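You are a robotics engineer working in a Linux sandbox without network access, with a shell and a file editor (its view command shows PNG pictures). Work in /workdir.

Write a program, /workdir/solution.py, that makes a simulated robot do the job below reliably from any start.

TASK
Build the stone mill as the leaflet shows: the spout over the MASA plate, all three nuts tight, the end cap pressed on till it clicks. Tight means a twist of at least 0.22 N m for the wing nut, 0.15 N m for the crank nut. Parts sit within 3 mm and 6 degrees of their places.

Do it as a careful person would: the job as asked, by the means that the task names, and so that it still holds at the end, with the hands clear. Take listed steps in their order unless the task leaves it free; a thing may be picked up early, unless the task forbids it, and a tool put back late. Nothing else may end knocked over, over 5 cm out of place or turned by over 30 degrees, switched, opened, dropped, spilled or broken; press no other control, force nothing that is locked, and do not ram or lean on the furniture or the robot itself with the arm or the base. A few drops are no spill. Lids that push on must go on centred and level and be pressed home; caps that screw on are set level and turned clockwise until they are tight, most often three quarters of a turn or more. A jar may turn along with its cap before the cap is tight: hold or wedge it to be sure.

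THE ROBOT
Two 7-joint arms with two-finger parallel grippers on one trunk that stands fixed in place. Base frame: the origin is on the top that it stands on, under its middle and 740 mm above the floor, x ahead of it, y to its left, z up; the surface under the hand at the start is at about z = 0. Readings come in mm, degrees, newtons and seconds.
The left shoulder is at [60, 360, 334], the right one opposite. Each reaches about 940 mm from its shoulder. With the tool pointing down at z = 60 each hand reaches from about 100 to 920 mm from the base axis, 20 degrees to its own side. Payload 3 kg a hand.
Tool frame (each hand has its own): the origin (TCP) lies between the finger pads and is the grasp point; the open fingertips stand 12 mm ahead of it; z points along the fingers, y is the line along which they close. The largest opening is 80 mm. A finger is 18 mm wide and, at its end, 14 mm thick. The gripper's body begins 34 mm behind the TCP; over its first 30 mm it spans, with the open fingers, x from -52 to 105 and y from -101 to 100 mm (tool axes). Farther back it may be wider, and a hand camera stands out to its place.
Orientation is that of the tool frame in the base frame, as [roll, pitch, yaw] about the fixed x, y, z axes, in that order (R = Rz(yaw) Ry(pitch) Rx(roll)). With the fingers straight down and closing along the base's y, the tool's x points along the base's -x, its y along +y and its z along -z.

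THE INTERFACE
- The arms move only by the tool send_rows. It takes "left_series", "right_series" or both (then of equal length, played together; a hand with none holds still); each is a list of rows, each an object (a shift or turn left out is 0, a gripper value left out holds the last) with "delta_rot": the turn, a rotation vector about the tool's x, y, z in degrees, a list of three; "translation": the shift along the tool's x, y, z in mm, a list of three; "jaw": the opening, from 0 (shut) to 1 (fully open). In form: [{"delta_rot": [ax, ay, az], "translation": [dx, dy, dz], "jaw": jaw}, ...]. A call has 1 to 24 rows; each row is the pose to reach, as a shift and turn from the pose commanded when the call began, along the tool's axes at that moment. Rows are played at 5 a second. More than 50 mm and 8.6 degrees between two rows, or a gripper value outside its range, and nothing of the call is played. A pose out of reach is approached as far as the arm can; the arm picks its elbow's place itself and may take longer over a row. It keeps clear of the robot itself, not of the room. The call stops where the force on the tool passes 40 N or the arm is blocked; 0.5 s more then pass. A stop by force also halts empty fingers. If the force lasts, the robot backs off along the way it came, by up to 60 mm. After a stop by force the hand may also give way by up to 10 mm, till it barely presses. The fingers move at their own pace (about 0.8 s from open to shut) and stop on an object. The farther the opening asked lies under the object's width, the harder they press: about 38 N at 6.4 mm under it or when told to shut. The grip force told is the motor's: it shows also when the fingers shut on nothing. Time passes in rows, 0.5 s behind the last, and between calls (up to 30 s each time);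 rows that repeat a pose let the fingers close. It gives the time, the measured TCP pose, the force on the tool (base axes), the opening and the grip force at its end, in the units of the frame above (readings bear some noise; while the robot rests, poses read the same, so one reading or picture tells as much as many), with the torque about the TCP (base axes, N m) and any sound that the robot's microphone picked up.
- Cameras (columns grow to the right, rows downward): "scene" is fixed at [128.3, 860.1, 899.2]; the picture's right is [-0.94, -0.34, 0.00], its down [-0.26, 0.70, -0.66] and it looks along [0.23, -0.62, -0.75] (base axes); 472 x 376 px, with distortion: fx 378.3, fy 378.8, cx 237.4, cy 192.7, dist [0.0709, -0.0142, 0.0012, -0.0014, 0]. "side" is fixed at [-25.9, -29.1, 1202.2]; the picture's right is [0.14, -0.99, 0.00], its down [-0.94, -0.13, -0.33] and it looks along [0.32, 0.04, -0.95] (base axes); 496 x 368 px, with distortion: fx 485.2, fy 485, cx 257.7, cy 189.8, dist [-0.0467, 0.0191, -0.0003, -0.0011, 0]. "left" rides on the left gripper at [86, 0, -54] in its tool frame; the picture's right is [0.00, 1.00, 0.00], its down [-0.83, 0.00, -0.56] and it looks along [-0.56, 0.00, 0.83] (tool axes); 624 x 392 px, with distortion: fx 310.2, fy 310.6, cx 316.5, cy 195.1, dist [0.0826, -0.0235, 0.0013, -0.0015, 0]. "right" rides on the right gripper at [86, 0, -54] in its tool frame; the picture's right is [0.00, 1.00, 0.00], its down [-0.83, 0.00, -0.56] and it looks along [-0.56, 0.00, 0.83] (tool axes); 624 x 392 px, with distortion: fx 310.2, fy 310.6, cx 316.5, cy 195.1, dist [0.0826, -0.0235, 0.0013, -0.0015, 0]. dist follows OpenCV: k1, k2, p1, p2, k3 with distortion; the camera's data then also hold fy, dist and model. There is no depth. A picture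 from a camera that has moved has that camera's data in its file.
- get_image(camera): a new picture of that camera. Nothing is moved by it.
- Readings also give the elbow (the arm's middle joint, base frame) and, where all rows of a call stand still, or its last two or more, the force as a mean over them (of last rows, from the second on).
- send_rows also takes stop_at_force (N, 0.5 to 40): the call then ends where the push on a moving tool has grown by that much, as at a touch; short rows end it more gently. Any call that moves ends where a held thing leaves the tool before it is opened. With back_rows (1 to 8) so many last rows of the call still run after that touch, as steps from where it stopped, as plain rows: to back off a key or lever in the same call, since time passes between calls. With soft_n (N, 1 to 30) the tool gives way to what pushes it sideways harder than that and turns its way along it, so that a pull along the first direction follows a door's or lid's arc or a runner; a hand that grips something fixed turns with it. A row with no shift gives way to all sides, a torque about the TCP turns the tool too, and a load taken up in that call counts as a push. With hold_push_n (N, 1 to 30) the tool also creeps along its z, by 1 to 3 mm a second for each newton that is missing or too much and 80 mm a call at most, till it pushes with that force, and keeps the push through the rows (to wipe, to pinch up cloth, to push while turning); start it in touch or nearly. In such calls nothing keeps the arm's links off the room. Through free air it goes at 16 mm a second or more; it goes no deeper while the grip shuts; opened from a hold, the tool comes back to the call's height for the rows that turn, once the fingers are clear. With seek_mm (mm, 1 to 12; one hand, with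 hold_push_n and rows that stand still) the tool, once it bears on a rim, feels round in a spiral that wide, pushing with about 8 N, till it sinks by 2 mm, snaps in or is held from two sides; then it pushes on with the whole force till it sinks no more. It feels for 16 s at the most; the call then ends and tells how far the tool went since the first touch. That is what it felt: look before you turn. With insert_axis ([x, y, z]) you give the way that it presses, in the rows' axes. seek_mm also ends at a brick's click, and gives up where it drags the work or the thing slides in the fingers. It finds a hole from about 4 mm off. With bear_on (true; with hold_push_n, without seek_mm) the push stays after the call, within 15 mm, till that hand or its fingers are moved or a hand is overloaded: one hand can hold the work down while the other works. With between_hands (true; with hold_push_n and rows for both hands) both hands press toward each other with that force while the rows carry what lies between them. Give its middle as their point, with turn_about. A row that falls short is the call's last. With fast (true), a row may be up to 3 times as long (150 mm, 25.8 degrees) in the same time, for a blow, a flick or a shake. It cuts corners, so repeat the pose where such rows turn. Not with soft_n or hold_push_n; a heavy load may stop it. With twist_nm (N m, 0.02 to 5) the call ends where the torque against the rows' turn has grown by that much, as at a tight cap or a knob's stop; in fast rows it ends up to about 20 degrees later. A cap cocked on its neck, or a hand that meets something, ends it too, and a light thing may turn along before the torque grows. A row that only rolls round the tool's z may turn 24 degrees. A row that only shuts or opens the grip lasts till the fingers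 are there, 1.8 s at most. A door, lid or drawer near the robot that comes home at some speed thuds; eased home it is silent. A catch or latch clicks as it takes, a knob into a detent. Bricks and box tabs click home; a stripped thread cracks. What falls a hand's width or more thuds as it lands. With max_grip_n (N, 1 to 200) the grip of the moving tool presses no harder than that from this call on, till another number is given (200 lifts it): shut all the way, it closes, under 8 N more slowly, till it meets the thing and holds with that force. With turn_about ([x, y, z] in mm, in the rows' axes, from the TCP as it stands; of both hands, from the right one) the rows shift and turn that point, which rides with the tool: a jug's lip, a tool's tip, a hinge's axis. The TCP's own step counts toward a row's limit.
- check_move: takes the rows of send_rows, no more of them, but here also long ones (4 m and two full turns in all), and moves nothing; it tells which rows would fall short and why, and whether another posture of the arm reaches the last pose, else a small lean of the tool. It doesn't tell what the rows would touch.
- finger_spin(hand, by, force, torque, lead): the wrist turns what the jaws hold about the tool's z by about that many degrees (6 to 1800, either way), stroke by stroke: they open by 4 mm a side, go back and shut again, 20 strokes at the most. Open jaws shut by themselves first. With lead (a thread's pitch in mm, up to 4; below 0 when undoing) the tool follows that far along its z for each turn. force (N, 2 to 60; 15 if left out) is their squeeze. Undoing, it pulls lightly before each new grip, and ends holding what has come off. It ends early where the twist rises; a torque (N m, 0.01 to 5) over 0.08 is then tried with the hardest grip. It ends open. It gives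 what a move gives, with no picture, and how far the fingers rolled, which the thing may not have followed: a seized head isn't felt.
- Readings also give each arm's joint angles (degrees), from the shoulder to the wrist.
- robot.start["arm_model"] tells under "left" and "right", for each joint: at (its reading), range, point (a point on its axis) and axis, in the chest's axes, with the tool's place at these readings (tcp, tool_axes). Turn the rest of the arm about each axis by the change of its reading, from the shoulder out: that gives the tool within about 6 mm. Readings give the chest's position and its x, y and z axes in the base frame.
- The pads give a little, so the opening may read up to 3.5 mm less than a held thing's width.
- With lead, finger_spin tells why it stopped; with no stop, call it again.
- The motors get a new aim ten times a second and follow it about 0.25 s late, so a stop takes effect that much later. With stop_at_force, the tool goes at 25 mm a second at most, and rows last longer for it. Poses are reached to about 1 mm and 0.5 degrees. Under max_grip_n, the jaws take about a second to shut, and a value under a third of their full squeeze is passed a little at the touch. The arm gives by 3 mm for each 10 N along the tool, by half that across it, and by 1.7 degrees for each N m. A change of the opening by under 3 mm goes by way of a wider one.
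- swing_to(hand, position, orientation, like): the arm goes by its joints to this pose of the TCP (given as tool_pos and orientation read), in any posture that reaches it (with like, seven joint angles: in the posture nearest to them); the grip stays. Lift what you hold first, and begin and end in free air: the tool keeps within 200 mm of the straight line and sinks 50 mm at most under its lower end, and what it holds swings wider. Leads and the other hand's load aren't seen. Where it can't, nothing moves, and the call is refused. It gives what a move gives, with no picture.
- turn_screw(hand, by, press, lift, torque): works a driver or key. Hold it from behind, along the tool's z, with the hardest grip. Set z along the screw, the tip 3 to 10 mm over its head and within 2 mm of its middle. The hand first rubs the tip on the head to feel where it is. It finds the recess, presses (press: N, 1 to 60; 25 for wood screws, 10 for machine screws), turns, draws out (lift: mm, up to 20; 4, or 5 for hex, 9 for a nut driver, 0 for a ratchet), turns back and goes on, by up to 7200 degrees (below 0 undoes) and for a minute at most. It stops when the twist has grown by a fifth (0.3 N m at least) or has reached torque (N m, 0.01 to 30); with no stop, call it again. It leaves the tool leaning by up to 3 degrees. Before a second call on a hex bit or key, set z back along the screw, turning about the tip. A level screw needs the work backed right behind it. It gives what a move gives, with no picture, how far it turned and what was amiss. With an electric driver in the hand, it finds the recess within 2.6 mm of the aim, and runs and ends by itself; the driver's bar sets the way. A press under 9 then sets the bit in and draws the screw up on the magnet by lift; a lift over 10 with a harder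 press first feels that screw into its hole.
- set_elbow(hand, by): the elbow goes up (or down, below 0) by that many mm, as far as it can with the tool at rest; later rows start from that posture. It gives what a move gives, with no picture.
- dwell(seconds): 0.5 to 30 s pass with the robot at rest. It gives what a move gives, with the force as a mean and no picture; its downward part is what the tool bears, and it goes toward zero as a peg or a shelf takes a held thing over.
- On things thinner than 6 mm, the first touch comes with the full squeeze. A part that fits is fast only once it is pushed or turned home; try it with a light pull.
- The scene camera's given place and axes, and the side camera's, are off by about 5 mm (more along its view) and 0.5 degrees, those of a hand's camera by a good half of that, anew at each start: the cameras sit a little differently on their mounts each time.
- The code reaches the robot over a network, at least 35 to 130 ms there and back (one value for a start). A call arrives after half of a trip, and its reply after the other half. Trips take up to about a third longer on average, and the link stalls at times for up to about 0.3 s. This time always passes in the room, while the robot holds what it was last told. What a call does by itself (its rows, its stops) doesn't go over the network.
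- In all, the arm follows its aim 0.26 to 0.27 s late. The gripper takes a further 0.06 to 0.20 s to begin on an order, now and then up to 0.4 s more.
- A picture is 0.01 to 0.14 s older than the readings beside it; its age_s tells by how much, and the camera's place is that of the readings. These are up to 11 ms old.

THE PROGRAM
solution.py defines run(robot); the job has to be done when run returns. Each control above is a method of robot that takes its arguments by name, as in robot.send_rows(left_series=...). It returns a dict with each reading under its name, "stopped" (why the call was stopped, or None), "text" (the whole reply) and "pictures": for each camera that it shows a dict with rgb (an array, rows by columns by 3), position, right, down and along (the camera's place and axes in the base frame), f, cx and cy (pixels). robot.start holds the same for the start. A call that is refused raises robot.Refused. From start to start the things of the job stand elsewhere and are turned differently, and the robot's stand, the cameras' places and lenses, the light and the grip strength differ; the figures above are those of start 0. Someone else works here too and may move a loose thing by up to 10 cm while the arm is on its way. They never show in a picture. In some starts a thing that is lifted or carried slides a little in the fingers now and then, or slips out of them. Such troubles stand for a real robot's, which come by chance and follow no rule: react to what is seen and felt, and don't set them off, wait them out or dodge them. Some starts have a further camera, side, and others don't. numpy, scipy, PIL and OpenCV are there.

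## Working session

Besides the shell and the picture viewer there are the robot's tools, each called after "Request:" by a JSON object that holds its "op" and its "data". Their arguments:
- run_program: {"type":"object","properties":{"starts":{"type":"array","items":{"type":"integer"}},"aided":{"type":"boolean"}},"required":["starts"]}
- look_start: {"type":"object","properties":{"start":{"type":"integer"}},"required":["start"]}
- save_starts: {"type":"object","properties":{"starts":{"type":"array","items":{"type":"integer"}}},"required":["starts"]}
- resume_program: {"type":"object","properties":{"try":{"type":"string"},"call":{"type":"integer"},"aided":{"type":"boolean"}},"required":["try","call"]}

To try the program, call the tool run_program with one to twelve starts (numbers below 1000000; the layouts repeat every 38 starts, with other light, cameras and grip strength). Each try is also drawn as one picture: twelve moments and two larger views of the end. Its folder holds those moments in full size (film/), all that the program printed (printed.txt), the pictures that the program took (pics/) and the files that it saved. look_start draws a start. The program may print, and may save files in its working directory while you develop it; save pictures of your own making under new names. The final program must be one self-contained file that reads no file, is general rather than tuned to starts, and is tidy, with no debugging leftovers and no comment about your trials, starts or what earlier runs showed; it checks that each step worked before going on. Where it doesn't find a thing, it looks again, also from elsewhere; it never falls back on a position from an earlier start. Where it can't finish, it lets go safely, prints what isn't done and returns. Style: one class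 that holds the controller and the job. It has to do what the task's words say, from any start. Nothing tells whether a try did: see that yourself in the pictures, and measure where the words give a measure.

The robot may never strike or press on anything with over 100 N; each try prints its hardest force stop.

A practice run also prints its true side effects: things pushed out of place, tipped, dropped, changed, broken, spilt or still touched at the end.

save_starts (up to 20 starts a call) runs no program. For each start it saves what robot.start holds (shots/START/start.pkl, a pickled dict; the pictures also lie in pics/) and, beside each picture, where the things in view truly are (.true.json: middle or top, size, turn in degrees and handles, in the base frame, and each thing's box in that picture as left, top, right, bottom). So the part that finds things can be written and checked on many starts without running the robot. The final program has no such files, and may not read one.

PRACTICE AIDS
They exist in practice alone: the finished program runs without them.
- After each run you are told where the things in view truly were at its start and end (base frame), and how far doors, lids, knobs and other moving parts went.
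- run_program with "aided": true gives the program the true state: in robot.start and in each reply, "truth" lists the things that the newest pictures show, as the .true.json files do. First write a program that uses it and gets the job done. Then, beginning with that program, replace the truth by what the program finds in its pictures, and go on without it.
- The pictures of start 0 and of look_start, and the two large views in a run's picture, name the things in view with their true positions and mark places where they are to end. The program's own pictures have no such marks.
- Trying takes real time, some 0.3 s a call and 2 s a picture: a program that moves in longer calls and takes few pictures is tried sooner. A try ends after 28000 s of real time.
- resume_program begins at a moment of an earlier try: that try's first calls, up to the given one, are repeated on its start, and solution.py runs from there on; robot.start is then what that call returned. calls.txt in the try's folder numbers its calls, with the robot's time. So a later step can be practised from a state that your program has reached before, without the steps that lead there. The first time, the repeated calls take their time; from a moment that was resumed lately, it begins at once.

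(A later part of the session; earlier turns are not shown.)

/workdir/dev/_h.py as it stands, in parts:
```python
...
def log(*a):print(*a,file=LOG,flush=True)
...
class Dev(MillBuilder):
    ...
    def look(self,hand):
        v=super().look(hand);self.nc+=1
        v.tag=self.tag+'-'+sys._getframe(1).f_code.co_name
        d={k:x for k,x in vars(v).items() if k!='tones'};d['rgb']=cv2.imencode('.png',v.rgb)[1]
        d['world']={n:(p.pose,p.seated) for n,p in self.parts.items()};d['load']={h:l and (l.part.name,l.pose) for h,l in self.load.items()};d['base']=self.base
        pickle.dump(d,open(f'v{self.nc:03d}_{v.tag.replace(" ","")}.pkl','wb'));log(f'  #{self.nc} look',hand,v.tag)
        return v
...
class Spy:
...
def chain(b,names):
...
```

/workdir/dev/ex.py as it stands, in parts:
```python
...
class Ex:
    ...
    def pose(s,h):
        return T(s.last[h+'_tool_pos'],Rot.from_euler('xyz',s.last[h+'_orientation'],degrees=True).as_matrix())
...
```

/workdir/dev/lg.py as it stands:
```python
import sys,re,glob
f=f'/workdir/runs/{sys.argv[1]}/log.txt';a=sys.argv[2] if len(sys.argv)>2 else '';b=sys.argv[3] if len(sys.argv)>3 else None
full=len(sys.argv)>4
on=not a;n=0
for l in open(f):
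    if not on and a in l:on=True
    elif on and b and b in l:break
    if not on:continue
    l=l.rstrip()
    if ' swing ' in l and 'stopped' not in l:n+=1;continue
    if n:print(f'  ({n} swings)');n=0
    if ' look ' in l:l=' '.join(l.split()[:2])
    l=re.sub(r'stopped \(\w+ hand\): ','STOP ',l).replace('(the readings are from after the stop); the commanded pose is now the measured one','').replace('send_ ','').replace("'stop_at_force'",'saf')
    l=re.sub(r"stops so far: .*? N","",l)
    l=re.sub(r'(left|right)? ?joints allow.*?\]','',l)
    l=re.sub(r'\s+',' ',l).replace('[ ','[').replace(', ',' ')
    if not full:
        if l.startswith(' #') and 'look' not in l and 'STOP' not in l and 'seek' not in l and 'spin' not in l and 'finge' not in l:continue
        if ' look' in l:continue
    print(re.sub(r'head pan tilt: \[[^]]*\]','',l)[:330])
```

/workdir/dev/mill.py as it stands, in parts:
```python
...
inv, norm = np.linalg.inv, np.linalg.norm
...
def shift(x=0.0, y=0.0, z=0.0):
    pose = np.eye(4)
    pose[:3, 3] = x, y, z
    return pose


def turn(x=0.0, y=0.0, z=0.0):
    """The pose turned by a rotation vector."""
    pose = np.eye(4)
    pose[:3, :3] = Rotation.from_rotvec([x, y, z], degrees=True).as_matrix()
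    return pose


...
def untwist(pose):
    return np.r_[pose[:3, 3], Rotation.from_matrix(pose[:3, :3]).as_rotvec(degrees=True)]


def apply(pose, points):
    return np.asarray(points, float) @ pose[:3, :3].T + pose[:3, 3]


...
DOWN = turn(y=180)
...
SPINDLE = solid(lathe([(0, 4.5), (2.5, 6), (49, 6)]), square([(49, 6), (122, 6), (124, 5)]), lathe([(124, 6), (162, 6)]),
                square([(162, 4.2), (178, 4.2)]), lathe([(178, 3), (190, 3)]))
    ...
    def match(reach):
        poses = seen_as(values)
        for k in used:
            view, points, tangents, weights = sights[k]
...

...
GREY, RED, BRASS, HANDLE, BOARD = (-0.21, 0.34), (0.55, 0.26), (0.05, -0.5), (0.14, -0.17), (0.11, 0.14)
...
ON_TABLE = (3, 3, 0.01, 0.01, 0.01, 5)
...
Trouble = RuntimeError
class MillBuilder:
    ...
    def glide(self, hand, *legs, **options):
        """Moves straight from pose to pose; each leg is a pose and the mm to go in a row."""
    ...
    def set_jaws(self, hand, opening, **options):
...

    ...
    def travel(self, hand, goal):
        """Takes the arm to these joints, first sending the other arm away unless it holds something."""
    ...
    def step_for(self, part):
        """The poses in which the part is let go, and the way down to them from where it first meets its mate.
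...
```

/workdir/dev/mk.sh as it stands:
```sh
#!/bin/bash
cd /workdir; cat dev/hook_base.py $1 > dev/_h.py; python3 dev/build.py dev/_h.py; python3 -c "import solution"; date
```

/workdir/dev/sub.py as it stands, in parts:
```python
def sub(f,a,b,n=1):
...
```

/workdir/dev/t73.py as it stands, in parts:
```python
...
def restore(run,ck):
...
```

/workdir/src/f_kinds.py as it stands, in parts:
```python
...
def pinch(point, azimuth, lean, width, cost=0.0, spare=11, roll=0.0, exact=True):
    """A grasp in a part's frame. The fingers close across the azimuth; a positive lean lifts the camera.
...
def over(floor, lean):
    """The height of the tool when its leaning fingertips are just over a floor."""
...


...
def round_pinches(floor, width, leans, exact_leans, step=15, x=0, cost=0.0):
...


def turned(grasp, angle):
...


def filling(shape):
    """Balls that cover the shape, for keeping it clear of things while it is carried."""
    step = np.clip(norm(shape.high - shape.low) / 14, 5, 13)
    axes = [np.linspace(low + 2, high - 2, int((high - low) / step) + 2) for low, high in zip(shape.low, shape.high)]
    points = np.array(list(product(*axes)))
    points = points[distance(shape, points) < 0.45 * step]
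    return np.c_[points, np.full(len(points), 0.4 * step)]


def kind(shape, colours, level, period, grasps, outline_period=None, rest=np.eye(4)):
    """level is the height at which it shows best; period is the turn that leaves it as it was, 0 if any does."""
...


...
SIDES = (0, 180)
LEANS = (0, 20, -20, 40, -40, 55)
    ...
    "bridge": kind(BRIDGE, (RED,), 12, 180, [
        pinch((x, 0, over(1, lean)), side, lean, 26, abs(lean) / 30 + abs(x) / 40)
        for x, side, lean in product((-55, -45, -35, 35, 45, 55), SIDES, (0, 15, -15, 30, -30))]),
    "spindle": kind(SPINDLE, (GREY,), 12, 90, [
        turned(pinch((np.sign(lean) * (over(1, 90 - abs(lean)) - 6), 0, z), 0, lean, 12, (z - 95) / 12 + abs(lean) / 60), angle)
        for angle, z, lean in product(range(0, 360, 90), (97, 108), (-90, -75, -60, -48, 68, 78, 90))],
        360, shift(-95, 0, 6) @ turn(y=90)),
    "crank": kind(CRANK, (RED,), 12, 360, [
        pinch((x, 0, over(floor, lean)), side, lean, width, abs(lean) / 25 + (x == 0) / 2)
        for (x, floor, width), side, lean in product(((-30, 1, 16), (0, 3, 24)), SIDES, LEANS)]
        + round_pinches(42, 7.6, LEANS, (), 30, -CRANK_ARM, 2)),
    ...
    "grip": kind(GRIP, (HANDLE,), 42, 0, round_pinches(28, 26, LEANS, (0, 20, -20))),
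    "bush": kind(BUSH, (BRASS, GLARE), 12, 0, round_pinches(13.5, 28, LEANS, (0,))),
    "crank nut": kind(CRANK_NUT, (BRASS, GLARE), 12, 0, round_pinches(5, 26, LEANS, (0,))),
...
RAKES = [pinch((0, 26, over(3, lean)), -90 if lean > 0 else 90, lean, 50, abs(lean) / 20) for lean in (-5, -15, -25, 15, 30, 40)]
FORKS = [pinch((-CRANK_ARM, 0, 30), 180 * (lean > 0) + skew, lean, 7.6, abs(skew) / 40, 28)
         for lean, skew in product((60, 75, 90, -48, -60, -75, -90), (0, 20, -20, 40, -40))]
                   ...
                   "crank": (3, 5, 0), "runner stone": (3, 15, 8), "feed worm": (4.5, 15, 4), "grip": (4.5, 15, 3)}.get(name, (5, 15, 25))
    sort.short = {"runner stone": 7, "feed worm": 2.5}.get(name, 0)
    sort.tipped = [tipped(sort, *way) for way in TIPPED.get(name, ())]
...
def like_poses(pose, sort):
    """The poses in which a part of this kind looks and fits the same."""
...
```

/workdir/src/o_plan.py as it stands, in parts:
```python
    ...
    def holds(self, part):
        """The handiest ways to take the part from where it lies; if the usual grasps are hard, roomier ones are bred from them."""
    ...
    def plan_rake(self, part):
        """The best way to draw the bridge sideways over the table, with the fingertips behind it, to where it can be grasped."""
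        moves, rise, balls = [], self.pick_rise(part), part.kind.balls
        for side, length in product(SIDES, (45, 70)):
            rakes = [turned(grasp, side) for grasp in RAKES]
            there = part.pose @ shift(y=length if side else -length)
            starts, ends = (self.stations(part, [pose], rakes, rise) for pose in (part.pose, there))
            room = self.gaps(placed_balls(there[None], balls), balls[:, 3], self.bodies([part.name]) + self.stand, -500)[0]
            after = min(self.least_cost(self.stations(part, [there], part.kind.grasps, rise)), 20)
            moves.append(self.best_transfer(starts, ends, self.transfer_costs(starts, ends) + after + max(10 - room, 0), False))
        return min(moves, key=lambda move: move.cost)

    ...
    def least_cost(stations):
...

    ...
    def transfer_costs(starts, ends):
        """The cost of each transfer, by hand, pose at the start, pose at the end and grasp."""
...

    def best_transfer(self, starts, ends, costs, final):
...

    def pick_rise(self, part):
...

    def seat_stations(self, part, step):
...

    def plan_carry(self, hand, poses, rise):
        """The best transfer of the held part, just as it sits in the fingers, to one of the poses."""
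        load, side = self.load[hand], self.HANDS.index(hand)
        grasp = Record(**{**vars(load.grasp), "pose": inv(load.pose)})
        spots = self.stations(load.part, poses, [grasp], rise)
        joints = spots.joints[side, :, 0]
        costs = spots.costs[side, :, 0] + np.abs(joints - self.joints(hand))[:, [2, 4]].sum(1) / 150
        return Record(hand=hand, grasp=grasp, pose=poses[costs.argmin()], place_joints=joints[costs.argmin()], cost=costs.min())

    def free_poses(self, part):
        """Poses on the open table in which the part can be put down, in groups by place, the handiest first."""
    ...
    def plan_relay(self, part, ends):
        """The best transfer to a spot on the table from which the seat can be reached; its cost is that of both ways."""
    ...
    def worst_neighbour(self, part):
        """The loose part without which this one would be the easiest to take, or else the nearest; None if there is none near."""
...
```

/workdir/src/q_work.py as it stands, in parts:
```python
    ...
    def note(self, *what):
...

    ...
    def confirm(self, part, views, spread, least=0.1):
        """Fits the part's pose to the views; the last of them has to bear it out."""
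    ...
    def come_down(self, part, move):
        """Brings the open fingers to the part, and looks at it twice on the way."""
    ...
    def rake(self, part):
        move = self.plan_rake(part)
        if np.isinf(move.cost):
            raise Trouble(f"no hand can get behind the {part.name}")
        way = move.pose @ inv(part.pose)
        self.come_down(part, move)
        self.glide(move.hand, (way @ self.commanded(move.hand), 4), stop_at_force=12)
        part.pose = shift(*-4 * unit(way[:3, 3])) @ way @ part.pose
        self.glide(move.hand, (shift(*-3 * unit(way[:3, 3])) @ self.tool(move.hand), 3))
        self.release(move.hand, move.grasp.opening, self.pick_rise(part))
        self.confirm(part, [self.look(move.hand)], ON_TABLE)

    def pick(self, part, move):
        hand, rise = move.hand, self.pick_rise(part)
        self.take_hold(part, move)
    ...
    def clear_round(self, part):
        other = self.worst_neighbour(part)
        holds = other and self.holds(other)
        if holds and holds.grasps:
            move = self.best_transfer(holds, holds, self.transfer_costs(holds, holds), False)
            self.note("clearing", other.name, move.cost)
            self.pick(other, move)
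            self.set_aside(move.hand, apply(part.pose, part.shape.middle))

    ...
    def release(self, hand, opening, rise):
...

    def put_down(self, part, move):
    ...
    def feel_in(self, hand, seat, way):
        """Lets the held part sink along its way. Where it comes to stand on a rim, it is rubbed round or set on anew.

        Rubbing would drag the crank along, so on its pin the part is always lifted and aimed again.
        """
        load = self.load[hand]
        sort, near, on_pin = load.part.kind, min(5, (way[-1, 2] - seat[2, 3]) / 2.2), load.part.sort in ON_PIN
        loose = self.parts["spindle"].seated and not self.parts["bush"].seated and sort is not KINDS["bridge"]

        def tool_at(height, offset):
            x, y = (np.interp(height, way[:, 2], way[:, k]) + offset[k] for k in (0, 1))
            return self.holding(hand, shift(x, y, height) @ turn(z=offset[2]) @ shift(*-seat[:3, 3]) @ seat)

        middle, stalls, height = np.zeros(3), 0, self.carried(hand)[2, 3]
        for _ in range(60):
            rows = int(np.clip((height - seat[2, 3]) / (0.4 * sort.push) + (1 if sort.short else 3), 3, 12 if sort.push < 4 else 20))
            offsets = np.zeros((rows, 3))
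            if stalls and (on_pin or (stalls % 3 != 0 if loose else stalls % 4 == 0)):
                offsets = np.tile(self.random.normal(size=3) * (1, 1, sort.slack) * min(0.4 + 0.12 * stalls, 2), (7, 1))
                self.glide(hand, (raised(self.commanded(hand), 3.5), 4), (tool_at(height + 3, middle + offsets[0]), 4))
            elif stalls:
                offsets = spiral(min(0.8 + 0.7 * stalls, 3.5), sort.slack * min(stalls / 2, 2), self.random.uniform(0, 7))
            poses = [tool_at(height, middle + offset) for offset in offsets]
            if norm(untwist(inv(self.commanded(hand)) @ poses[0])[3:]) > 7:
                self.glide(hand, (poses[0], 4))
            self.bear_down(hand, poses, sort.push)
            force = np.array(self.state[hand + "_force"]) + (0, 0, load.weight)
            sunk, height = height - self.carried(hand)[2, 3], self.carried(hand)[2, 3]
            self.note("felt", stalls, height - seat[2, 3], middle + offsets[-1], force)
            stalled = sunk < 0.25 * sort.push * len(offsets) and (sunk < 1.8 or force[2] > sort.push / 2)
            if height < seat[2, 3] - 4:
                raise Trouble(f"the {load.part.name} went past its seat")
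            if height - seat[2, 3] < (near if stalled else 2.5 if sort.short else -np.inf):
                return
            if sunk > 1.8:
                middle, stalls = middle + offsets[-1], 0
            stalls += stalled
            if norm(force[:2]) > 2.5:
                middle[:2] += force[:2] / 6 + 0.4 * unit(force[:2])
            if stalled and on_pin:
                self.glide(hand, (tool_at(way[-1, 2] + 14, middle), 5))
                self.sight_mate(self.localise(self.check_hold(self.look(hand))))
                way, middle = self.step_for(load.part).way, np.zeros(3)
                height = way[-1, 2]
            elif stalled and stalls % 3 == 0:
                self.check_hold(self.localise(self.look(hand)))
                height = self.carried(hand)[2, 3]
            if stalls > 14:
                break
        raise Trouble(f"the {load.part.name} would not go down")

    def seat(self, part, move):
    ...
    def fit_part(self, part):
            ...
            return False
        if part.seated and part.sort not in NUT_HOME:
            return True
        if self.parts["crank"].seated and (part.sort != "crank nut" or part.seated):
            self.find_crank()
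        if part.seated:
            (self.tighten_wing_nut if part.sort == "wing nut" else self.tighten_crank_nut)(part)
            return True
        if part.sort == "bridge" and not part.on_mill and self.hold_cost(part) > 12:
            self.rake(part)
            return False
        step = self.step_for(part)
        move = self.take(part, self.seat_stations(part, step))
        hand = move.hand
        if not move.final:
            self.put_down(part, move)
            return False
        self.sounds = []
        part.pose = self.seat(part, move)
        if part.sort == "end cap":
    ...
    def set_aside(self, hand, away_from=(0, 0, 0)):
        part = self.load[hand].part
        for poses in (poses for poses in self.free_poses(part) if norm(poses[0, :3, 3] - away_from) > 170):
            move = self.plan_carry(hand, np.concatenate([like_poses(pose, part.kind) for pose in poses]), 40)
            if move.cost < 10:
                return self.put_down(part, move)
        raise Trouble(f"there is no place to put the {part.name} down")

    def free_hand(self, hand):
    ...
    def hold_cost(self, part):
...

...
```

```bash
cd /workdir; cat > dev/t79.py <<'EOF'
import glob,re,collections,numpy as np
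H=collections.defaultdict(list);M=collections.defaultdict(list)
for f in sorted(glob.glob('/workdir/runs/03[1-47]_*/log.txt')):
    part=None;cur=[]
    for l in open(f):
        if l.startswith('PART'):part=l[5:].strip()
        m=re.match(r'\s+felt (\d+) (\S+) \[(\S+), (\S+), (\S+)\]',l)
        if m:cur.append((int(m[1]),float(m[2]),float(m[5])))
        if ('seated at' in l or 'TROUBLE' in l) and cur:
            st=[(cur[i-1][1],cur[i][0]) for i in range(1,len(cur)) if cur[i][0]>0 and (i+1==len(cur) or cur[i+1][0]<=cur[i][0])]
            H[part]+=[(round(h),n) for h,n in st];M[part].append(round(cur[-1][2]));cur=[]
for p in H:
    print(p,len(M[p]),'final yaw',[m for m in M[p] if abs(m)>2]);print('   ',sorted(H[p],key=lambda x:-x[0]))
EOF
python3 dev/t79.py | cut -c1-1500
```

```text
trough 43 final yaw []
    [(17, 1), (16, 1), (14, 1), (14, 3), (14, 1), (14, 1), (14, 2), (13, 2), (13, 3), (13, 1), (13, 2), (13, 2), (13, 2), (13, 3), (13, 1), (13, 3), (13, 2), (13, 1), (13, 2), (13, 1), (12, 1), (12, 2), (11, 2), (10, 3), (9, 2), (9, 1), (7, 1)]
bed stone 43 final yaw []
    [(13, 2), (13, 1), (13, 1), (13, 2), (13, 1), (12, 1), (11, 1), (11, 1), (10, 1), (10, 1), (10, 1), (10, 1), (10, 2), (10, 1), (10, 1), (10, 3), (10, 1), (10, 1), (10, 9), (10, 5), (10, 13), (10, 1), (10, 1), (10, 1), (10, 1), (10, 1), (10, 3), (10, 1), (9, 1), (9, 2), (9, 1), (9, 1), (9, 1), (9, 2), (9, 3), (7, 1), (7, 1), (6, 1), (6, 1)]
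spindle 42 final yaw []
    [(27, 2), (26, 1), (26, 1), (26, 1), (26, 2), (26, 2), (25, 1), (16, 1), (10, 1)]
runner stone 42 final yaw [12, 7, -3, -3, -5, -5]
    [(132, 1), (106, 3), (102, 1), (101, 2), (101, 3), (101, 2), (101, 2), (101, 2), (101, 1), (101, 6), (101, 1), (101, 6), (101, 3), (101, 1), (101, 6), (64, 3)]
feed worm 42 final yaw [8, 3, 5, 11, 10, -6, 7, 15, -4, -4, -3, -17, -4]
    [(126, 5), (125, 2), (125, 1), (113, 1), (112, 2), (112, 3), (96, 4), (96, 3), (96, 4), (96, 1), (95, 3), (95, 1), (95, 2), (95, 1), (95, 1), (95, 1), (95, 1), (94, 4), (94, 1), (94, 4), (94, 1), (94, 5), (59, 3), (59, 6), (58, 3), (58, 3), (57, 3), (57, 3), (57, 3), (57, 6), (56, 1), (55, 2), (50, 1), (19, 1), (15, 3), (14, 3), (6, 3)]
hopper 42 final yaw []
    [(20, 3), (14, 1)]
bridge 41 final yaw []
    [(25, 2), (25, 3), (25, 3), (25, 3), (25, 1), (24, 1), (24, 1), (23, 3), (22, 1), (21, 1), (20, 1), (18, 1), (16, 1), (15, 1), (10, 2)]
bush 40 final yaw []
    [(41, 1), (14, 1), (13, 3), (13, 2), (13, 1), (13, 6), (13, 1), (13, 1), (13, 1), (13, 3), (12, 1), (12, 2), (12, 3), (12, 1), (12, 3), (12, 3), (12, 3), (12, 2), (12, 3), (12, 1), (12, 3), (11, 3), (11, 1)]
first wing nut 40 final yaw []
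    [(5, 2), (4, 2)]
second wing nut 38 final yaw []
    [(5, 1), (5, 1), (4, 1), (4, 2), (4, 1), (4, 1)]
crank 41 final yaw []
    [(33, 6), (32, 2), (31, 1), (30, 1), (20, 2), (20, 6), (19, 3), (19, 1), (19, 1), (19, 3), (19, 10), (18, 1), (18, 1), (18, 2), (18, 2), (18, 2), (18, 14), (18, 14), (18, 14), (17, 1), (17, 14), (17, 1), (9, 1)]
crank nut 43 final yaw []
    [(7, 3), (6, 1), (6, 3), (6, 14), (6, 5), (6, 2), (6, 1), (6, 3), (6, 3), (6, 1), (5, 14), (5, 14), (5, 2), (5, 1), (5, 3), (5, 2), (5, 2), (5, 1), (5, 5), (5, 3), (5, 5), (4, 2), (4, 4), (4, 14), (4, 9)]
grip 38 final yaw []
    [(63, 5), (63, 1), (59, 1), (59, 1), (59, 1), (59, 1), (59, 1), (58, 1), (58, 1), (58, 1), (58, 1), (58, 1), (58, 1), (58, 1), (58, 1), (58, 1), (57, 1), (57, 1), (57, 1), (57, 1), (56, 1), (56, 1), (56, 1), (48, 1), (47, 1), (47, 1), (47, 1), (47, 1), (47, 1), (47, 1), (47, 1), (47, 1), (46, 1), (46, 1), (46, 1), (46, 1), (46, 1), (46, 1), (46, 1), (46, 1), (45, 1), (45, 1), (30, 1)]
end cap 37 final yaw []
    [(6, 14)]
```

```bash
cd /workdir; export OMP_NUM_THREADS=1 OPENBLAS_NUM_THREADS=1; diff -r src dev/src_bak_037 && echo same; cat > /tmp/e3.py <<'EOF'
import sys; sys.path.insert(0,'dev')
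from sub import *
# keyed parts
sub('f_kinds.py','''    sort.short = {''','''    sort.square = {"runner stone": 124, "feed worm": 126, "crank": 182}.get(name)
    sort.short = {''')
sub('q_work.py','''        Rubbing would drag the crank along, so on its pin the part is always lifted and aimed again.
        """''','''        Rubbing would drag the crank along, so on its pin the part is always lifted and aimed again. A part that goes
        onto a square of the spindle is rocked only at that square, and takes the spindle along as it is turned back.
        """''')
sub('q_work.py','''            offsets = np.zeros((rows, 3))
''','''            offsets, at_square = np.zeros((rows, 3)), sort.square and abs(height - sort.square) < 9
            slack = sort.slack if at_square or not sort.square else 0
''')
sub('q_work.py','''self.random.normal(size=3) * (1, 1, sort.slack) *''','''np.clip(self.random.normal(size=3), -2, 2) * (1, 1, slack) *''')
sub('q_work.py','''3.5), sort.slack * min(stalls / 2, 2)''','''3.5), slack * min(stalls / 2, 2)''')
sub('q_work.py','''                middle, stalls = middle + offsets[-1], 0
''','''                middle, stalls = middle + offsets[-1] * (1, 1, not sort.square), 0
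''')
sub('q_work.py','''        raise Trouble(f"the {load.part.name} would not go down")
''','''        if at_square:
            self.parts["spindle"].pose = self.parts["spindle"].pose @ turn(z=30)
        raise Trouble(f"the {load.part.name} would not go down")
''')
# more room under the fingertips
sub('f_kinds.py','''pinch((x, 0, over(1, lean)), side, lean, 26''','''pinch((x, 0, over(2, lean)), side, lean, 26''')
sub('f_kinds.py','''((-30, 1, 16), (0, 3, 24))''','''((-30, 1.8, 16), (0, 3, 24))''')
sub('f_kinds.py','''round_pinches(13.5, 28, LEANS, (0,))''','''round_pinches(14.3, 28, LEANS, (0,))''')
sub('f_kinds.py','''        turned(pinch((np.sign(lean) * (over(1, 90 - abs(lean)) - 6), 0, z), 0, lean, 12, (z - 95) / 12 + abs(lean) / 60), angle)
        for angle, z, lean in product(range(0, 360, 90), (97, 108), (-90, -75, -60, -48, 68, 78, 90))],
''','''        turned(pinch((np.sign(lean) * (over(1.6, 90 - abs(lean)) - 6), 0, z), 0, lean, 10 if z > 160 else 12,
                     abs(z - 95) / 12 + abs(lean) / 60, exact=90 < z < 110), angle)
        for angle, z, lean in product(range(0, 360, 90), (97, 108, 14, 45, 145, 170), (-90, -75, -60, -48, 68, 78, 90))],
''')
# a part that has swung in the fingers
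sub('q_work.py','''        part = self.load[hand].part
        for poses in (poses for poses in self.free_poses(part) if norm(poses[0, :3, 3] - away_from) > 170):
            move = self.plan_carry(hand, np.concatenate([like_poses(pose, part.kind) for pose in poses]), 40)
            if move.cost < 10:
                return self.put_down(part, move)
        raise Trouble(f"there is no place to put the {part.name} down")
''','''        """Puts the held part down on the open table; if it has swung too far in the fingers, the table swings it back."""
        part, grasp = self.load[hand].part, self.load[hand].grasp
        places = [np.concatenate([like_poses(pose, part.kind) for pose in poses])
                  for poses in self.free_poses(part) if norm(poses[0, :3, 3] - away_from) > 170]
        for move in (self.plan_carry(hand, poses, 40) for poses in places):
            if move.cost < 10:
                return self.put_down(part, move)
        for move in (self.plan_carry(hand, poses, 130, grasp) for poses in places):
            if move.cost < 10:
                self.travel(hand, move.place_joints)
                self.glide(hand, (move.pose @ grasp.pose, 5), stop_at_force=15)
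                part.pose, part.trail = None, [apply(move.pose, part.shape.middle)]
                return self.release(hand, grasp.opening, 70)
        raise Trouble(f"there is no place to put the {part.name} down")
''')
sub('o_plan.py','''    def plan_carry(self, hand, poses, rise):
        """The best transfer of the held part, just as it sits in the fingers, to one of the poses."""
        load, side = self.load[hand], self.HANDS.index(hand)
        grasp = Record(''','''    def plan_carry(self, hand, poses, rise, grasp=None):
        """The best transfer of the held part to one of the poses, just as it sits in the fingers unless a grasp is given."""
        load, side = self.load[hand], self.HANDS.index(hand)
        grasp = grasp or Record(''')
# clearing only where no hold is left
sub('q_work.py','''        other = self.worst_neighbour(part)
''','''        other = self.worst_neighbour(part) if np.isinf(self.hold_cost(part)) else None
''')
EOF
python3 /tmp/e3.py; dev/mk.sh dev/h13.py; python3 dev/undef.py; cd dev; cat > t80.py <<'EOF'
from t73 import *
import time
b=restore('037_start79','spindle_aside');p=b.parts['spindle']
t=time.time();st=b.holds(p);print(b.least_cost(st),len(st.grasps),time.time()-t)
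for g,c in zip(st.grasps,st.costs.min((0,1))):print(g.pose[:3,3],untwist(p.pose@g.pose@DOWN),round(g.cost,1),round(c,1),g.opening)
ends=b.seat_stations(p,b.step_for(p));m=b.plan_relay(p,ends);print(m.cost,m.pose[:3,3] if np.isfinite(m.cost) else '')
b=restore('037_start79','bedstone');p=b.parts['spindle'];print('later',b.hold_cost(p))
EOF
python3 t80.py
```

```text
same
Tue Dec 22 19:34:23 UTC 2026
unknown attrs {'shape'}
5.429887486057079 12 16.53073000907898
[ -9.05   0.   181.4 ] [276.93 215.11  15.05   8.31  -8.32  89.62] 1.9 3.5 17.0
[ -9.51   0.   179.49] [276.98 217.02  15.51  11.47 -11.83  87.69] 1.9 3.6 17.0
[ -9.71 -23.11 183.84] [253.76 213.33  15.71  13.09  13.48 -87.61] 3.6 1.9 63.290980583770065
[ -7.95   0.   185.54] [276.81 210.96  13.95   1.85  -1.78  92.42] 1.9 3.6 17.0
[ -9.87 -23.41 187.31] [253.35 209.87  15.87  15.14  14.75 -90.57] 3.9 1.6 63.82883404654258
[ -9.93 -24.96 186.05] [251.85 211.17  15.93  15.14  15.6  -87.34] 3.9 1.6 67.0
[ -9.71 -24.95 188.63] [251.79 208.59  15.71  13.03  13.52 -87.19] 4.0 1.6 67.0
[ -9.71 -24.95 184.73] [251.89 212.49  15.71  13.05  13.51 -87.3 ] 3.8 1.8 67.0
[ -9.78 -24.96 187.95] [251.8  209.27  15.78  13.69  14.12 -87.47] 4.0 1.6 67.0
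[ -9.71 -24.97 188.52] [251.76 208.7   15.71  13.2   13.42 -88.31] 4.0 1.6 67.0
[ -9.71 -24.98 184.98] [251.86 212.24  15.71  13.21  13.42 -88.41] 3.8 1.8 67.0
[-10.17 -24.02 185.52] [252.8  211.68  16.17  17.55  18.55 -85.55] 3.9 1.7 65.20807326707205
9.318706447202855 [143.24  79.34   6.  ]
later 5.429887486057079
```

```bash
cd /workdir; export OMP_NUM_THREADS=1 OPENBLAS_NUM_THREADS=1; cat > /tmp/e4.py <<'EOF'
import sys; sys.path.insert(0,'dev')
from sub import *
sub('f_kinds.py','''kind(SPINDLE, (GREY,), 12, 90, [
        turned(pinch((np.sign(lean) * (over(1.6, 90 - abs(lean)) - 6), 0, z), 0, lean, 10 if z > 160 else 12,
                     abs(z - 95) / 12 + abs(lean) / 60, exact=90 < z < 110), angle)
        for angle, z, lean in product(range(0, 360, 90), (97, 108, 14, 45, 145, 170), (-90, -75, -60, -48, 68, 78, 90))],
        360, shift(-95, 0, 6) @ turn(y=90)),
''','''kind(SPINDLE, (GREY,), 12, 90, spindle_pinches((97, 108), 12, 11), 360, shift(-95, 0, 6) @ turn(y=90)),
''')
sub('f_kinds.py','''def filling(shape):''','''def spindle_pinches(places, width, spare):
    return [turned(pinch((np.sign(lean) * (over(1.6, 90 - abs(lean)) - 6), 0, z), 0, lean, width,
                         abs(z - 95) / 12 + abs(lean) / 60, spare), angle)
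            for angle, z, lean in product(range(0, 360, 90), places, (-90, -75, -60, -48, 68, 78, 90))]


def filling(shape):''')
sub('f_kinds.py','''FORKS = [''','''TUGS = spindle_pinches((4, 15, 35, 55, 130, 150, 165), 12, 7) + spindle_pinches((174, 183), 8.4, 7)
DRAWS = {"bridge": [([turned(grasp, side) for grasp in RAKES], shift(y=way if side else -way)) for side, way in product(SIDES, (45, 70))],
         "spindle": [(TUGS, shift(z=way)) for way in (-130, -85, 85, 130)]}
FORKS = [''')
sub('o_plan.py','''        """The best way to draw the bridge sideways over the table, with the fingertips behind it, to where it can be grasped."""
        moves, rise, balls = [], self.pick_rise(part), part.kind.balls
        for side, length in product(SIDES, (45, 70)):
            rakes = [turned(grasp, side) for grasp in RAKES]
            there = part.pose @ shift(y=length if side else -length)
''','''        """The best way to draw a part over the table to where it can be grasped: the bridge from behind, the spindle by an end."""
        moves, rise, balls = [], self.pick_rise(part), part.kind.balls
        for rakes, way in DRAWS[part.sort]:
            there = part.pose @ way
''')
sub('o_plan.py','''+ after + max(10 - room, 0), False))''','''+ after + 3 * max(5 - room, 0), False))''')
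sub('q_work.py','''        move = self.plan_rake(part)
        if np.isinf(move.cost):
            raise Trouble(f"no hand can get behind the {part.name}")
        way = move.pose @ inv(part.pose)
        self.come_down(part, move)
''','''        """Draws the part out of a tight place; tells if there was a way."""
        move = self.plan_rake(part)
        self.note("rake", move.cost)
        if move.cost > 45:
            return False
        way = move.pose @ inv(part.pose)
        self.come_down(part, move)
        if part.sort == "spindle":
            self.set_jaws(move.hand, 0)
''')
sub('q_work.py','''        self.confirm(part, [self.look(move.hand)], ON_TABLE)

''','''        self.confirm(part, [self.look(move.hand)], ON_TABLE)
        return True

''')
sub('q_work.py','''        if part.sort == "bridge" and not part.on_mill and self.hold_cost(part) > 12:
            self.rake(part)
            return False
''','''        if part.sort in DRAWS and not part.on_mill and self.hold_cost(part) > 12 and self.rake(part):
            return False
''')
EOF
python3 /tmp/e4.py; dev/mk.sh dev/h13.py; python3 dev/undef.py; grep -l "come_down" runs/03*/log.txt | head -1; grep -c "rake" runs/03*/log.txt | grep -v ":0"; cd dev; cat > t80.py <<'EOF'
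from t73 import *
import time
b=restore('037_start79','bedstone');p=b.parts['spindle']
for ck in ('bedstone','trouble2','trouble3'):
    b=restore('037_start79',ck);p=b.parts['spindle']
    t=time.time();print(ck,b.hold_cost(p));m=b.plan_rake(p);print(m.cost,m.hand,m.grasp.pose[:3,3],untwist(p.pose@m.grasp.pose@DOWN),m.pose[:3,3],time.time()-t)
EOF
python3 t80.py; cat t29.py | head -40
```

```text
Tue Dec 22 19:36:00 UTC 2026
unknown attrs {'shape'}
runs/031_start127/log.txt
runs/032_start165/log.txt:1
bedstone inf
31.63164321472579 left [-10.54   0.   183.  ] [276.88 213.51  16.54  33.44  32.5  -87.13] [279.69 311.47   6.  ] 5.79728889465332
trouble2 inf
13.119488694545112 right [ -9.21   0.   174.  ] [277.14 222.5   15.21   9.25  -9.52  88.01] [279.69 311.47   6.  ] 5.436264753341675
trouble3 inf
13.119488694545112 right [ -9.21   0.   174.  ] [277.14 222.5   15.21   9.25  -9.52  88.01] [279.69 311.47   6.  ] 5.150664329528809
# offline emulation of the whole job: planning + paths
from t13 import *
class Emu(MillBuilder):
    def note(self,*a):pass
    def go(self,hand,q,alone=True):
        o=self.other(hand)
        if alone and not self.parked(o):self.go(o,np.r_[-65,READY,np.clip(self.joints(o)[6],-120,30)],False)
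        t=time.time()
        for k in range(3):
            if self.plan_path(hand,q):break
            self.out.append('NOWAY')
        self.tp=getattr(self,'tp',0)+time.time()-t
        if time.time()-t>12:
            self.out.append(f'path{time.time()-t:.0f}s');pickle.dump(({k:v for k,v in vars(self).items() if k!='robot'}|{'state':{k:v for k,v in self.state.items() if k!='pictures'}},hand,q),open(f'/tmp/paths/{self.s}_{len(self.out)}.pkl','wb'))
        self.state[hand+'_joint angles']=q
    def pick(self,part,move):
        self.state[move.hand+'_opening']=move.grasp.opening;self.go(move.hand,move.pick_joints)
        self.state[move.hand+'_opening']=move.grasp.width;self.load[move.hand]=Record(part=part,pose=inv(move.grasp.pose))
        T=move.pose@move.grasp.pose;lean=np.degrees(np.arcsin(np.clip(T[2,0],-1,1)))
        if move.cost>6 or not move.final:self.out.append(f"{part.name.replace(' ','')[:7]}{'' if move.final else '>'}{move.hand[0]}{lean:.0f}({move.cost:.0f})")
    def put_down(self,part,move):
        self.go(move.hand,move.place_joints);self.load[move.hand]=None;part.pose=move.pose;part.relays+=1
    def persist(self,part,work):
        try:
            for _ in range(5):
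                if work(part):return
            raise Trouble('loop')
        except Trouble as e:
            self.out.append(f'FAIL[{part.name} @{(apply(part.pose,part.shape.middle)-self.base[:3,3])[:2].round().tolist()} {str(e)[:18]}]');self.failed(part)
    def failed(self,part):
        st=self.step_for(part);part.pose=raised(st.poses[0],-st.short);part.seated=True
    def fit_part(self,part):
        if part.sort=='bridge' and self.hold_cost(part)>12:
            m=self.plan_rake(part);self.out.append(f'RAKE{m.cost:.0f}');self.state[m.hand+'_opening']=61;self.go(m.hand,m.pick_joints);part.pose=m.pose;return False
        st=self.step_for(part);move=self.plan_transfer(part,self.seat_stations(part,st));self.pick(part,move);self.put_down(part,move)
        if move.final:part.pose=raised(move.pose,-st.short-8*('wing' in part.name));part.seated=True
        if move.final and part.sort=='crank nut':
            m=self.plan_pair(self.parts['crank'].pose@turn(z=-4));self.out.append(f'pair{m.cost:.0f}')
            if np.isfinite(m.cost):
                self.state[m.hand+'_opening']=37;self.go(m.hand,m.pick_joints)
```

```bash
cd /workdir; export OMP_NUM_THREADS=1 OPENBLAS_NUM_THREADS=1; cat > /tmp/e5.py <<'EOF'
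import sys; sys.path.insert(0,'dev')
from sub import *
sub('o_plan.py','''            moves.append(self.best_transfer(starts, ends, self.transfer_costs(starts, ends) + after + 3 * max(5 - room, 0), False))''','''            after += max(10 - room, 0) if room > 0 else np.inf
            moves.append(self.best_transfer(starts, ends, self.transfer_costs(starts, ends) + after, False))''')
sub('q_work.py','''        if move.cost > 45:''','''        if np.isinf(move.cost):''')
EOF
python3 /tmp/e5.py; cat > dev/h16.py <<'EOF'
def run(robot):
    s=int(os.getcwd().split('_start')[1].split('/')[0])
    ck,names={79:('bedstone',['spindle']),70:('trouble1',['trough'])}[s]
    b=Dev(Spy(robot));b.restore(f'/workdir/runs/037_start{s}/ck_{ck}.pkl');b.shaken=True
    for h,l in b.load.items():
        if l:l.part=b.parts[l.part.name]
    chain(b,names)
    print('t',b.state['t'])
EOF
dev/mk.sh dev/h16.py; cd dev; cat > t80.py <<'EOF'
from t73 import *
b=restore('032_start165','hopper');p=b.parts['bridge']
print(b.hold_cost(p));m=b.plan_rake(p);print(m.cost,m.hand,m.pose[:3,3]-p.pose[:3,3])
b=restore('037_start79','bedstone');p=b.parts['spindle'];m=b.plan_rake(p);print(m.cost,m.hand,m.pose[:3,3]-p.pose[:3,3])
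EOF
python3 t80.py; python3 lg.py 032_start165 "PART bridge" "PART bush" | head -8 | cut -c1-200
```

```text
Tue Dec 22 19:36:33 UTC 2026
inf
2.111172203406766 left [-45.    -0.07  -0.  ]
31.63164321472579 left [ -2.43 -84.97  -0.  ]
PART bridge
  (6 swings)
 confirm [-0.24 1.59 -0.0 -0.0 -0.0 0.05] 0.67
 confirm [-0.09 0.02 0.04 -0.0 -0.0 -0.01] 0.61
 confirm [1.34 -1.79 0.0 -0.0 -0.0 0.05] 0.68
 plan bridge left True 2.53 [-35.0 0.0 14.92 -23.49 0.0 178.46]
  (8 swings)
 confirm [-1.51 -0.77 0.0 -0.0 0.0 0.06] 0.73
```

Request:
{"op": "resume_program", "data": {"try": "037_start70", "call": 121}}

```text
start 70: the program ran to its end; ended at 324 s after 54 calls; force stops 0; side effects: none; picture: runs/038_start70/film.png
truly, at the start (base frame, mm): masa trough middle [218.0, 406.0, 12.0], turned 177.0 degrees; bed stone middle [597.0, 379.0, 15.0], turned -90.0 degrees; mill spindle middle [237.0, 76.0, 6.0], turned 91.0 degrees; runner stone middle [490.0, -202.0, 22.0], turned -92.0 degrees; feed worm middle [625.0, -213.0, 25.0], turned -31.0 degrees; corn hopper middle [344.0, -186.0, 27.0], turned -102.0 degrees; mill bridge middle [557.0, -301.0, 6.0], turned -1.0 degrees; bearing bush middle [469.0, -103.0, 11.0], turned -100.0 degrees; mill crank middle [116.0, -119.0, 37.0], turned -43.0 degrees; crank grip middle [410.0, 268.0, 28.0], turned 162.0 degrees; wing nut middle [455.0, 269.0, 11.0], turned 89.0 degrees; wing nut middle [163.0, 155.0, 11.0], turned -175.0 degrees; crank nut middle [351.0, -323.0, 8.0], turned -150.0 degrees; end cap middle [480.0, 446.0, 8.0], turned 153.0 degrees; stone mill leaflet middle [639.0, 80.0, 133.0], turned -90.0 degrees; narrow divider middle [415.0, -426.0, 48.0], turned 0.0 degrees
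truly, at the end (base frame, mm): masa trough middle [371.0, 79.0, 30.0], turned -89.0 degrees; bed stone middle [597.0, 379.0, 15.0], turned -90.0 degrees; mill spindle middle [385.0, 430.0, 6.0], turned -120.0 degrees; runner stone middle [490.0, -202.0, 22.0], turned -92.0 degrees; feed worm middle [625.0, -213.0, 25.0], turned -31.0 degrees; corn hopper middle [344.0, -186.0, 27.0], turned -102.0 degrees; mill bridge middle [557.0, -301.0, 6.0], turned -1.0 degrees; bearing bush middle [469.0, -103.0, 11.0], turned -100.0 degrees; mill crank middle [116.0, -119.0, 37.0], turned -43.0 degrees; crank grip middle [410.0, 268.0, 28.0], turned 162.0 degrees; wing nut middle [455.0, 269.0, 11.0], turned 89.0 degrees; wing nut middle [163.0, 155.0, 11.0], turned -175.0 degrees; crank nut middle [351.0, -323.0, 8.0], turned -150.0 degrees; end cap middle [480.0, 446.0, 8.0], turned 153.0 degrees; stone mill leaflet middle [639.0, 80.0, 133.0], turned -90.0 degrees
t 323.9
```

Request:
{"op": "resume_program", "data": {"try": "037_start79", "call": 145}}

```text
start 79: the program ran to its end; ended at 379 s after 46 calls; force stops 1, the hardest at 40 N; side effects: none; picture: runs/039_start79/film.png
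truly, at the start (base frame, mm): masa trough middle [187.0, 648.0, 12.0], turned -32.0 degrees; bed stone middle [516.0, 682.0, 15.0], turned 118.0 degrees; mill spindle middle [263.0, 374.0, 6.0], turned 89.0 degrees; runner stone middle [504.0, 96.0, 22.0], turned -81.0 degrees; feed worm middle [209.0, 289.0, 25.0], turned 152.0 degrees; corn hopper middle [152.0, -16.0, 27.0], turned 144.0 degrees; mill bridge middle [505.0, -47.0, 6.0], turned 174.0 degrees; bearing bush middle [350.0, 95.0, 11.0], turned 111.0 degrees; mill crank middle [241.0, 204.0, 37.0], turned 90.0 degrees; crank grip middle [510.0, 841.0, 28.0], turned -151.0 degrees; wing nut middle [415.0, 842.0, 11.0], turned -63.0 degrees; wing nut middle [505.0, 394.0, 11.0], turned -121.0 degrees; crank nut middle [171.0, 215.0, 8.0], turned 69.0 degrees; end cap middle [632.0, 661.0, 8.0], turned -40.0 degrees; stone mill leaflet middle [639.0, 380.0, 133.0], turned -90.0 degrees; narrow divider middle [415.0, -126.0, 48.0], turned 0.0 degrees
truly, at the end (base frame, mm): masa trough middle [371.0, 380.0, 30.0], turned -89.0 degrees; bed stone middle [386.0, 379.0, 37.0], turned 90.0 degrees; mill spindle middle [385.0, 380.0, 99.0], turned -175.0 degrees; runner stone middle [504.0, 96.0, 22.0], turned -81.0 degrees; feed worm middle [209.0, 289.0, 25.0], turned 152.0 degrees; corn hopper middle [152.0, -16.0, 27.0], turned 144.0 degrees; mill bridge middle [505.0, -47.0, 6.0], turned 174.0 degrees; bearing bush middle [350.0, 95.0, 11.0], turned 111.0 degrees; mill crank middle [241.0, 204.0, 37.0], turned 90.0 degrees; crank grip middle [510.0, 841.0, 28.0], turned -151.0 degrees; wing nut middle [415.0, 842.0, 11.0], turned -63.0 degrees; wing nut middle [505.0, 394.0, 11.0], turned -121.0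 degrees; crank nut middle [171.0, 215.0, 8.0], turned 69.0 degrees; end cap middle [632.0, 661.0, 8.0], turned -40.0 degrees; stone mill leaflet middle [639.0, 380.0, 133.0], turned -90.0 degrees
truly, parts that move: pink mailer right inner wall turns from 90 (shut) to 0 (open) degrees: -0 at the start, -0 to -0 on the way, -0 at the end
t 379.0
```

```bash
cd /workdir; python3 dev/lg.py 038_start70 "PART trough" "zzz" full | cut -c1-200 | head -24;  python3 dev/lg.py 039_start79 "PART spindle" "zzz" full | cut -c1-230 | head -50
```

```text
PART trough
 #122 227.5 r n17 [-27.7 0. -76.1][-0. 0. -0.] {saf: 20} -> [463.6 79.5 270.5] [-180.0 20.0 90.0] F[0.2 -0.1 -2.0] M[-0.05 -0.17 0.01] o2.9 g44.1
  (5 swings)
 #128 241.2 r n24 [41. -0. 112.8][0. 0. -0.] {saf: 15} -> [236.0 326.2 32.1] [-179.2 20.7 -0.1] F[1.5 0.9 3.7] M[0.2 0.37 -0.08] o2.9 g43.8
 #129 242.2 r n2 [3.4 0. 9.4][0. 0. -0.] {saf: 15} -> [235.9 326.4 22.2] [-179.2 20.8 0.0] F[0.9 1.1 3.8] M[0.13 0.37 -0.09] o2.9 g44.0
 #130 244.0 r n1 [0. 0. 0.][0. 0. 0.] -> [235.7 326.1 22.4] [-179.0 20.9 0.1] F[0.2 0.0 -0.1] M[0.01 0.01 0.0] o26.8 g0.0
 #131 246.2 r n8 [-24.2 -0.4 -68.4][1. -0.9 -0.1] -> [236.4 326.1 92.2] [-179.0 20.8 0.1] F[-0.6 0.1 -0.7] M[0.02 -0.02 0.0] o26.8 g0.1
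  (7 swings)
#139 look
  (1 swings)
#141 look
INSPECT trough True 0.65 (array([235.9 403.3]) np.float64(-90.1))
 plan trough right True 6.74 [76.91 -13.56 19.85 -17.43 -14.63 -98.87]
 #142 265.6 r n1 [0. 0. 0.][0. 0. 0.] -> [262.4 -793.9 468.0] [-180.0 0.1 -157.8] F[0.2 0.4 -0.4] M[0.0 -0.01 -0.04] o26.8 g0.0
  (7 swings)
#150 look
 confirm [-1.23 -1.0 -0.0 0.0 -0.0 -0.88] 0.5
 #151 283.2 r n12 [16.8 -0.4 50.1][0.2 0. 0.9] {saf: 6} -> [219.8 327.4 27.8] [179.8 20.2 -11.0] F[-0.2 0.7 0.4] M[0.01 -0.01 0.0] o26.8 g0.1
#152 look
 confirm [-0.24 0.12 0.24 0.0 -0.0 0.17] 0.22
 #153 284.9 r n4 [2.4 0.1 6. ][-0. -0. -0.2] {saf: 5} -> [221.2 327.2 20.6] [179.9 20.2 -11.0] F[0.3 -0.5 0.8] M[-0.03 0.02 0.0] o26.8 g0.0
 #154 286.2 r n1 [0. 0. 0.][0. 0. 0.] -> [221.4 327.1 20.7] [179.8 20.2 -11.1] F[0.3 -1.6 0.4] M[-0.04 -0.05 -0.04] o4.0 g44.3
#155 look
 grasp [-1.41 0.38 1.05 0.19 0.19 -0.08] 0.48 4.0
PART spindle
 #146 295.5 l n24 [-24.7 -0.6 -117.4][0. -0. -0.] {saf: 20} -> [421.7 376.1 204.2] [-179.7 11.9 90.1] F[0.3 -0.4 0.6] M[0.01 0.01 -0.02] o52.3 g0.0
 #147 298.2 l n10 [-10.3 -0.3 -48.9][0. 0. -0.] {saf: 20} -> [421.5 377.0 256.2] [-179.8 11.9 90.1] F[-0.5 1.1 -0.7] M[0.01 -0.01 0.0] o52.3 g0.1
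 rake 31.64
 #148 306.5 l n1 [0. 0. 0.][0. 0. 0.] -> [421.4 376.9 256.0] [-179.8 11.9 90.1] F[-0.3 -0.2 -0.3] M[0.01 -0.01 0.03] o15.4 g0.0
  (4 swings)
#153 look
 confirm [0.0 -0.84 -1.62 -0.21 0.0 0.0] 0.59
 #154 316.4 l n12 [-35.3 0.4 42. ][0.2 0. -0.1] {saf: 6} -> [278.0 214.9 22.4] [-180.0 -42.1 88.4] F[-0.2 -0.5 -1.1] M[0.0 -0.02 0.0] o15.4 g0.1
#155 look
 confirm [0.67 -0.15 -0.15 -0.07 0.0 0.0] 0.57
 #156 318.3 l n4 [-4.8 0.1 5.3][0. 0. -0.1] {saf: 5} -> [277.5 214.5 15.3] [180.0 -42.0 88.4] F[-0.1 -0.3 -0.8] M[0.04 -0.01 -0.03] o15.4 g0.1
 #157 319.4 l n1 [0. 0. 0.][0. 0. 0.] -> [277.5 214.6 15.2] [180.0 -42.0 88.4] F[0.7 0.3 0.4] M[0.03 0.0 0.01] o7.6 g39.5
 #158 324.5 l n22 [-63.2 -0.4 -56.9][-0. 0. 0.] {saf: 12} -> [275.7 130.6 15.4] [-180.0 -42.1 88.4] F[-1.0 1.0 0.4] M[0.01 -0.01 0.0] o7.6 g39.6
 #159 325.5 l n2 [3.1 0.8 1.4][-0.2 0. 0.1] -> [276.6 134.5 15.8] [180.0 -42.0 88.4] F[-0.1 0.3 -0.7] M[-0.13 -0.03 -0.01] o7.6 g40.1
 #160 326.6 l n1 [0. 0. 0.][0. 0. 0.] -> [276.6 134.5 15.8] [180.0 -42.0 88.4] F[-0.4 0.0 -0.4] M[-0.01 0.02 -0.01] o15.4 g0.0
 #161 328.6 l n7 [41.1 0.8 -44.3][-0. -0.1 -0. ] -> [276.0 133.8 75.0] [180.0 -41.9 88.4] F[0.6 -0.4 0.5] M[0.03 -0.01 0.01] o15.4 g0.0
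#162 look
 confirm [0.0 1.48 -1.03 -0.01 0.0 0.0] 0.59
 plan spindle left True 7.12 [-10.54 0.0 97.0 0.0 -48.0 0.0]
 #163 333.4 l n1 [0. 0. 0.][0. 0. 0.] -> [276.1 133.5 74.9] [180.0 -42.0 88.4] F[-0.5 -0.3 0.2] M[0.01 -0.01 0.02] o22.8 g0.0
  (1 swings)
#165 look
 confirm [0.0 0.77 1.59 0.38 0.0 0.0] 0.6
 #166 338.7 l n12 [-37.5 0.5 39.2][-0.2 0.1 0.3] {saf: 6} -> [278.1 219.6 22.1] [-179.9 -42.1 88.3] F[-0.7 -0.8 -0.8] M[-0.02 0.0 0.02] o22.8 g0.0
#167 look
 confirm [0.31 -0.11 -0.08 -0.04 0.0 0.0] 0.63
 #168 340.6 l n4 [-4.5 0.2 5.7][0.1 -0. -0.1] {saf: 5} -> [278.2 219.0 15.4] [-180.0 -42.1 88.3] F[0.7 -0.7 0.0] M[-0.02 -0.01 -0.01] o22.8 g0.0 stopped in row 4 (left hand): the force on the tool passed its limit at 40 N stopped 
 #169 341.7 l n1 [0. 0. 0.][0. 0. 0.] -> [278.2 219.2 15.4] [-180.0 -42.1 88.3] F[0.5 0.2 0.6] M[0.02 0.0 0.03] o11.7 g39.6 
#170 look
 grasp [0.12 -0.17 0.99 -0.02 -0.02 0.07] 0.77 11.7
 #171 343.6 l n5 [40.2 0. -44.6][-0. -0. -0.] -> [277.1 221.0 74.9] [-180.0 -42.0 88.4] F[-0.2 -0.4 -2.0] M[-0.04 0.0 0.02] o11.7 g40.3 
  (6 swings)
#178 look
 slid [0.14 0.11 -0.01 0.02 0.21 -0.06] 0.79 0.77
 drift [-0.38 0.32 0.09 0.01 0.01 -0.01] 0.51
 #179 356.1 l n7 [51.2 -0.4 45.1][-0.2 -0.4 -0.2] -> [394.9 381.0 158.6] [179.9 48.5 5.1] F[-0.7 -0.2 -1.2] M[0.0 -0.03 0.01] o11.7 g40.2 
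#180 look
 slid [0.07 0.04 -0.01 0.02 0.06 -0.03] 0.78 0.77
 drift [-0.41 0.13 0.71 -0.01 0.01 -0.01] 0.74
 #181 357.4 l n1 [4.7 0.1 3.6][0.2 0. 0.2] {saf: 8} -> [396.0 380.4 152.7] [179.9 48.5 5.0] F[0.6 -0.1 -1.3] M[-0.03 0.0 -0.02] o11.7 g40.0 
 #182 358.9 l n4 [11.9 -0. 10.7][0. -0. 0.] {saf: 5} -> [396.5 379.5 136.5] [179.9 48.5 5.0] F[-0.2 0.2 -1.6] M[-0.03 -0.03 0.01] o11.7 g39.7 
 #183 361.9 l n12 [-0. -0. 0.][0. -0. -0.] {'hold_push_n': 3 'insert_axis': [0.7475595416164607 0.00043952318045608225 0.6641946541169698]} -> [396.0 379.8 127.6] [179.9 48.5 5.1] F[0.1 0.3 -2.4] M[0.0 -0.02 0.0] o11.7 g39.9 
 felt 0 25.85 [0.0 0.0 0.0] [0.1 0.3 -0.4]
 #184 365.0 l n12 [-0. -0. 0.][0. 0. 0.] {'hold_push_n': 3 'insert_axis': [0.7475595416164605 0.000439523180456139 0.664194654116969]} -> [395.6 379.9 123.2] [-179.5 48.7 5.4] F[-1.4 1.0 -0.7] M[0.24 0.21 0.0] o11.7 g39.5 
 felt 0 21.49 [0.0 0.0 0.0] [-1.4 1.0 1.3]
 #185 368.1 l n12 [-0. -0. 0.][0. 0. 0.] {'hold_push_n': 3 'insert_axis': [0.7475595416164605 0.000439523180456139 0.664194654116969]} -> [395.7 379.8 118.4] [-179.5 48.7 5.4] F[-1.6 3.2 -1.1] M[0.19 0.11 -0.03] o11.7 g39.9 
 felt 0 16.69 [0.0 0.0 0.0] [-1.6 3.2 0.9]
 #186 371.1 l n12 [-0.2 -0.9 0.3][0. 0. 0.] {'hold_push_n': 3 'insert_axis': [0.7475595416164605 0.000439523180456139 0.664194654116969]} -> [395.6 381.0 109.7] [179.8 48.6 5.0] F[0.3 0.2 -1.5] M[-0.02 0.02 -0.02] o11.7 g39.2 
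 felt 0 7.97 [-0.45 0.89 0.0] [0.3 0.2 0.5]
```

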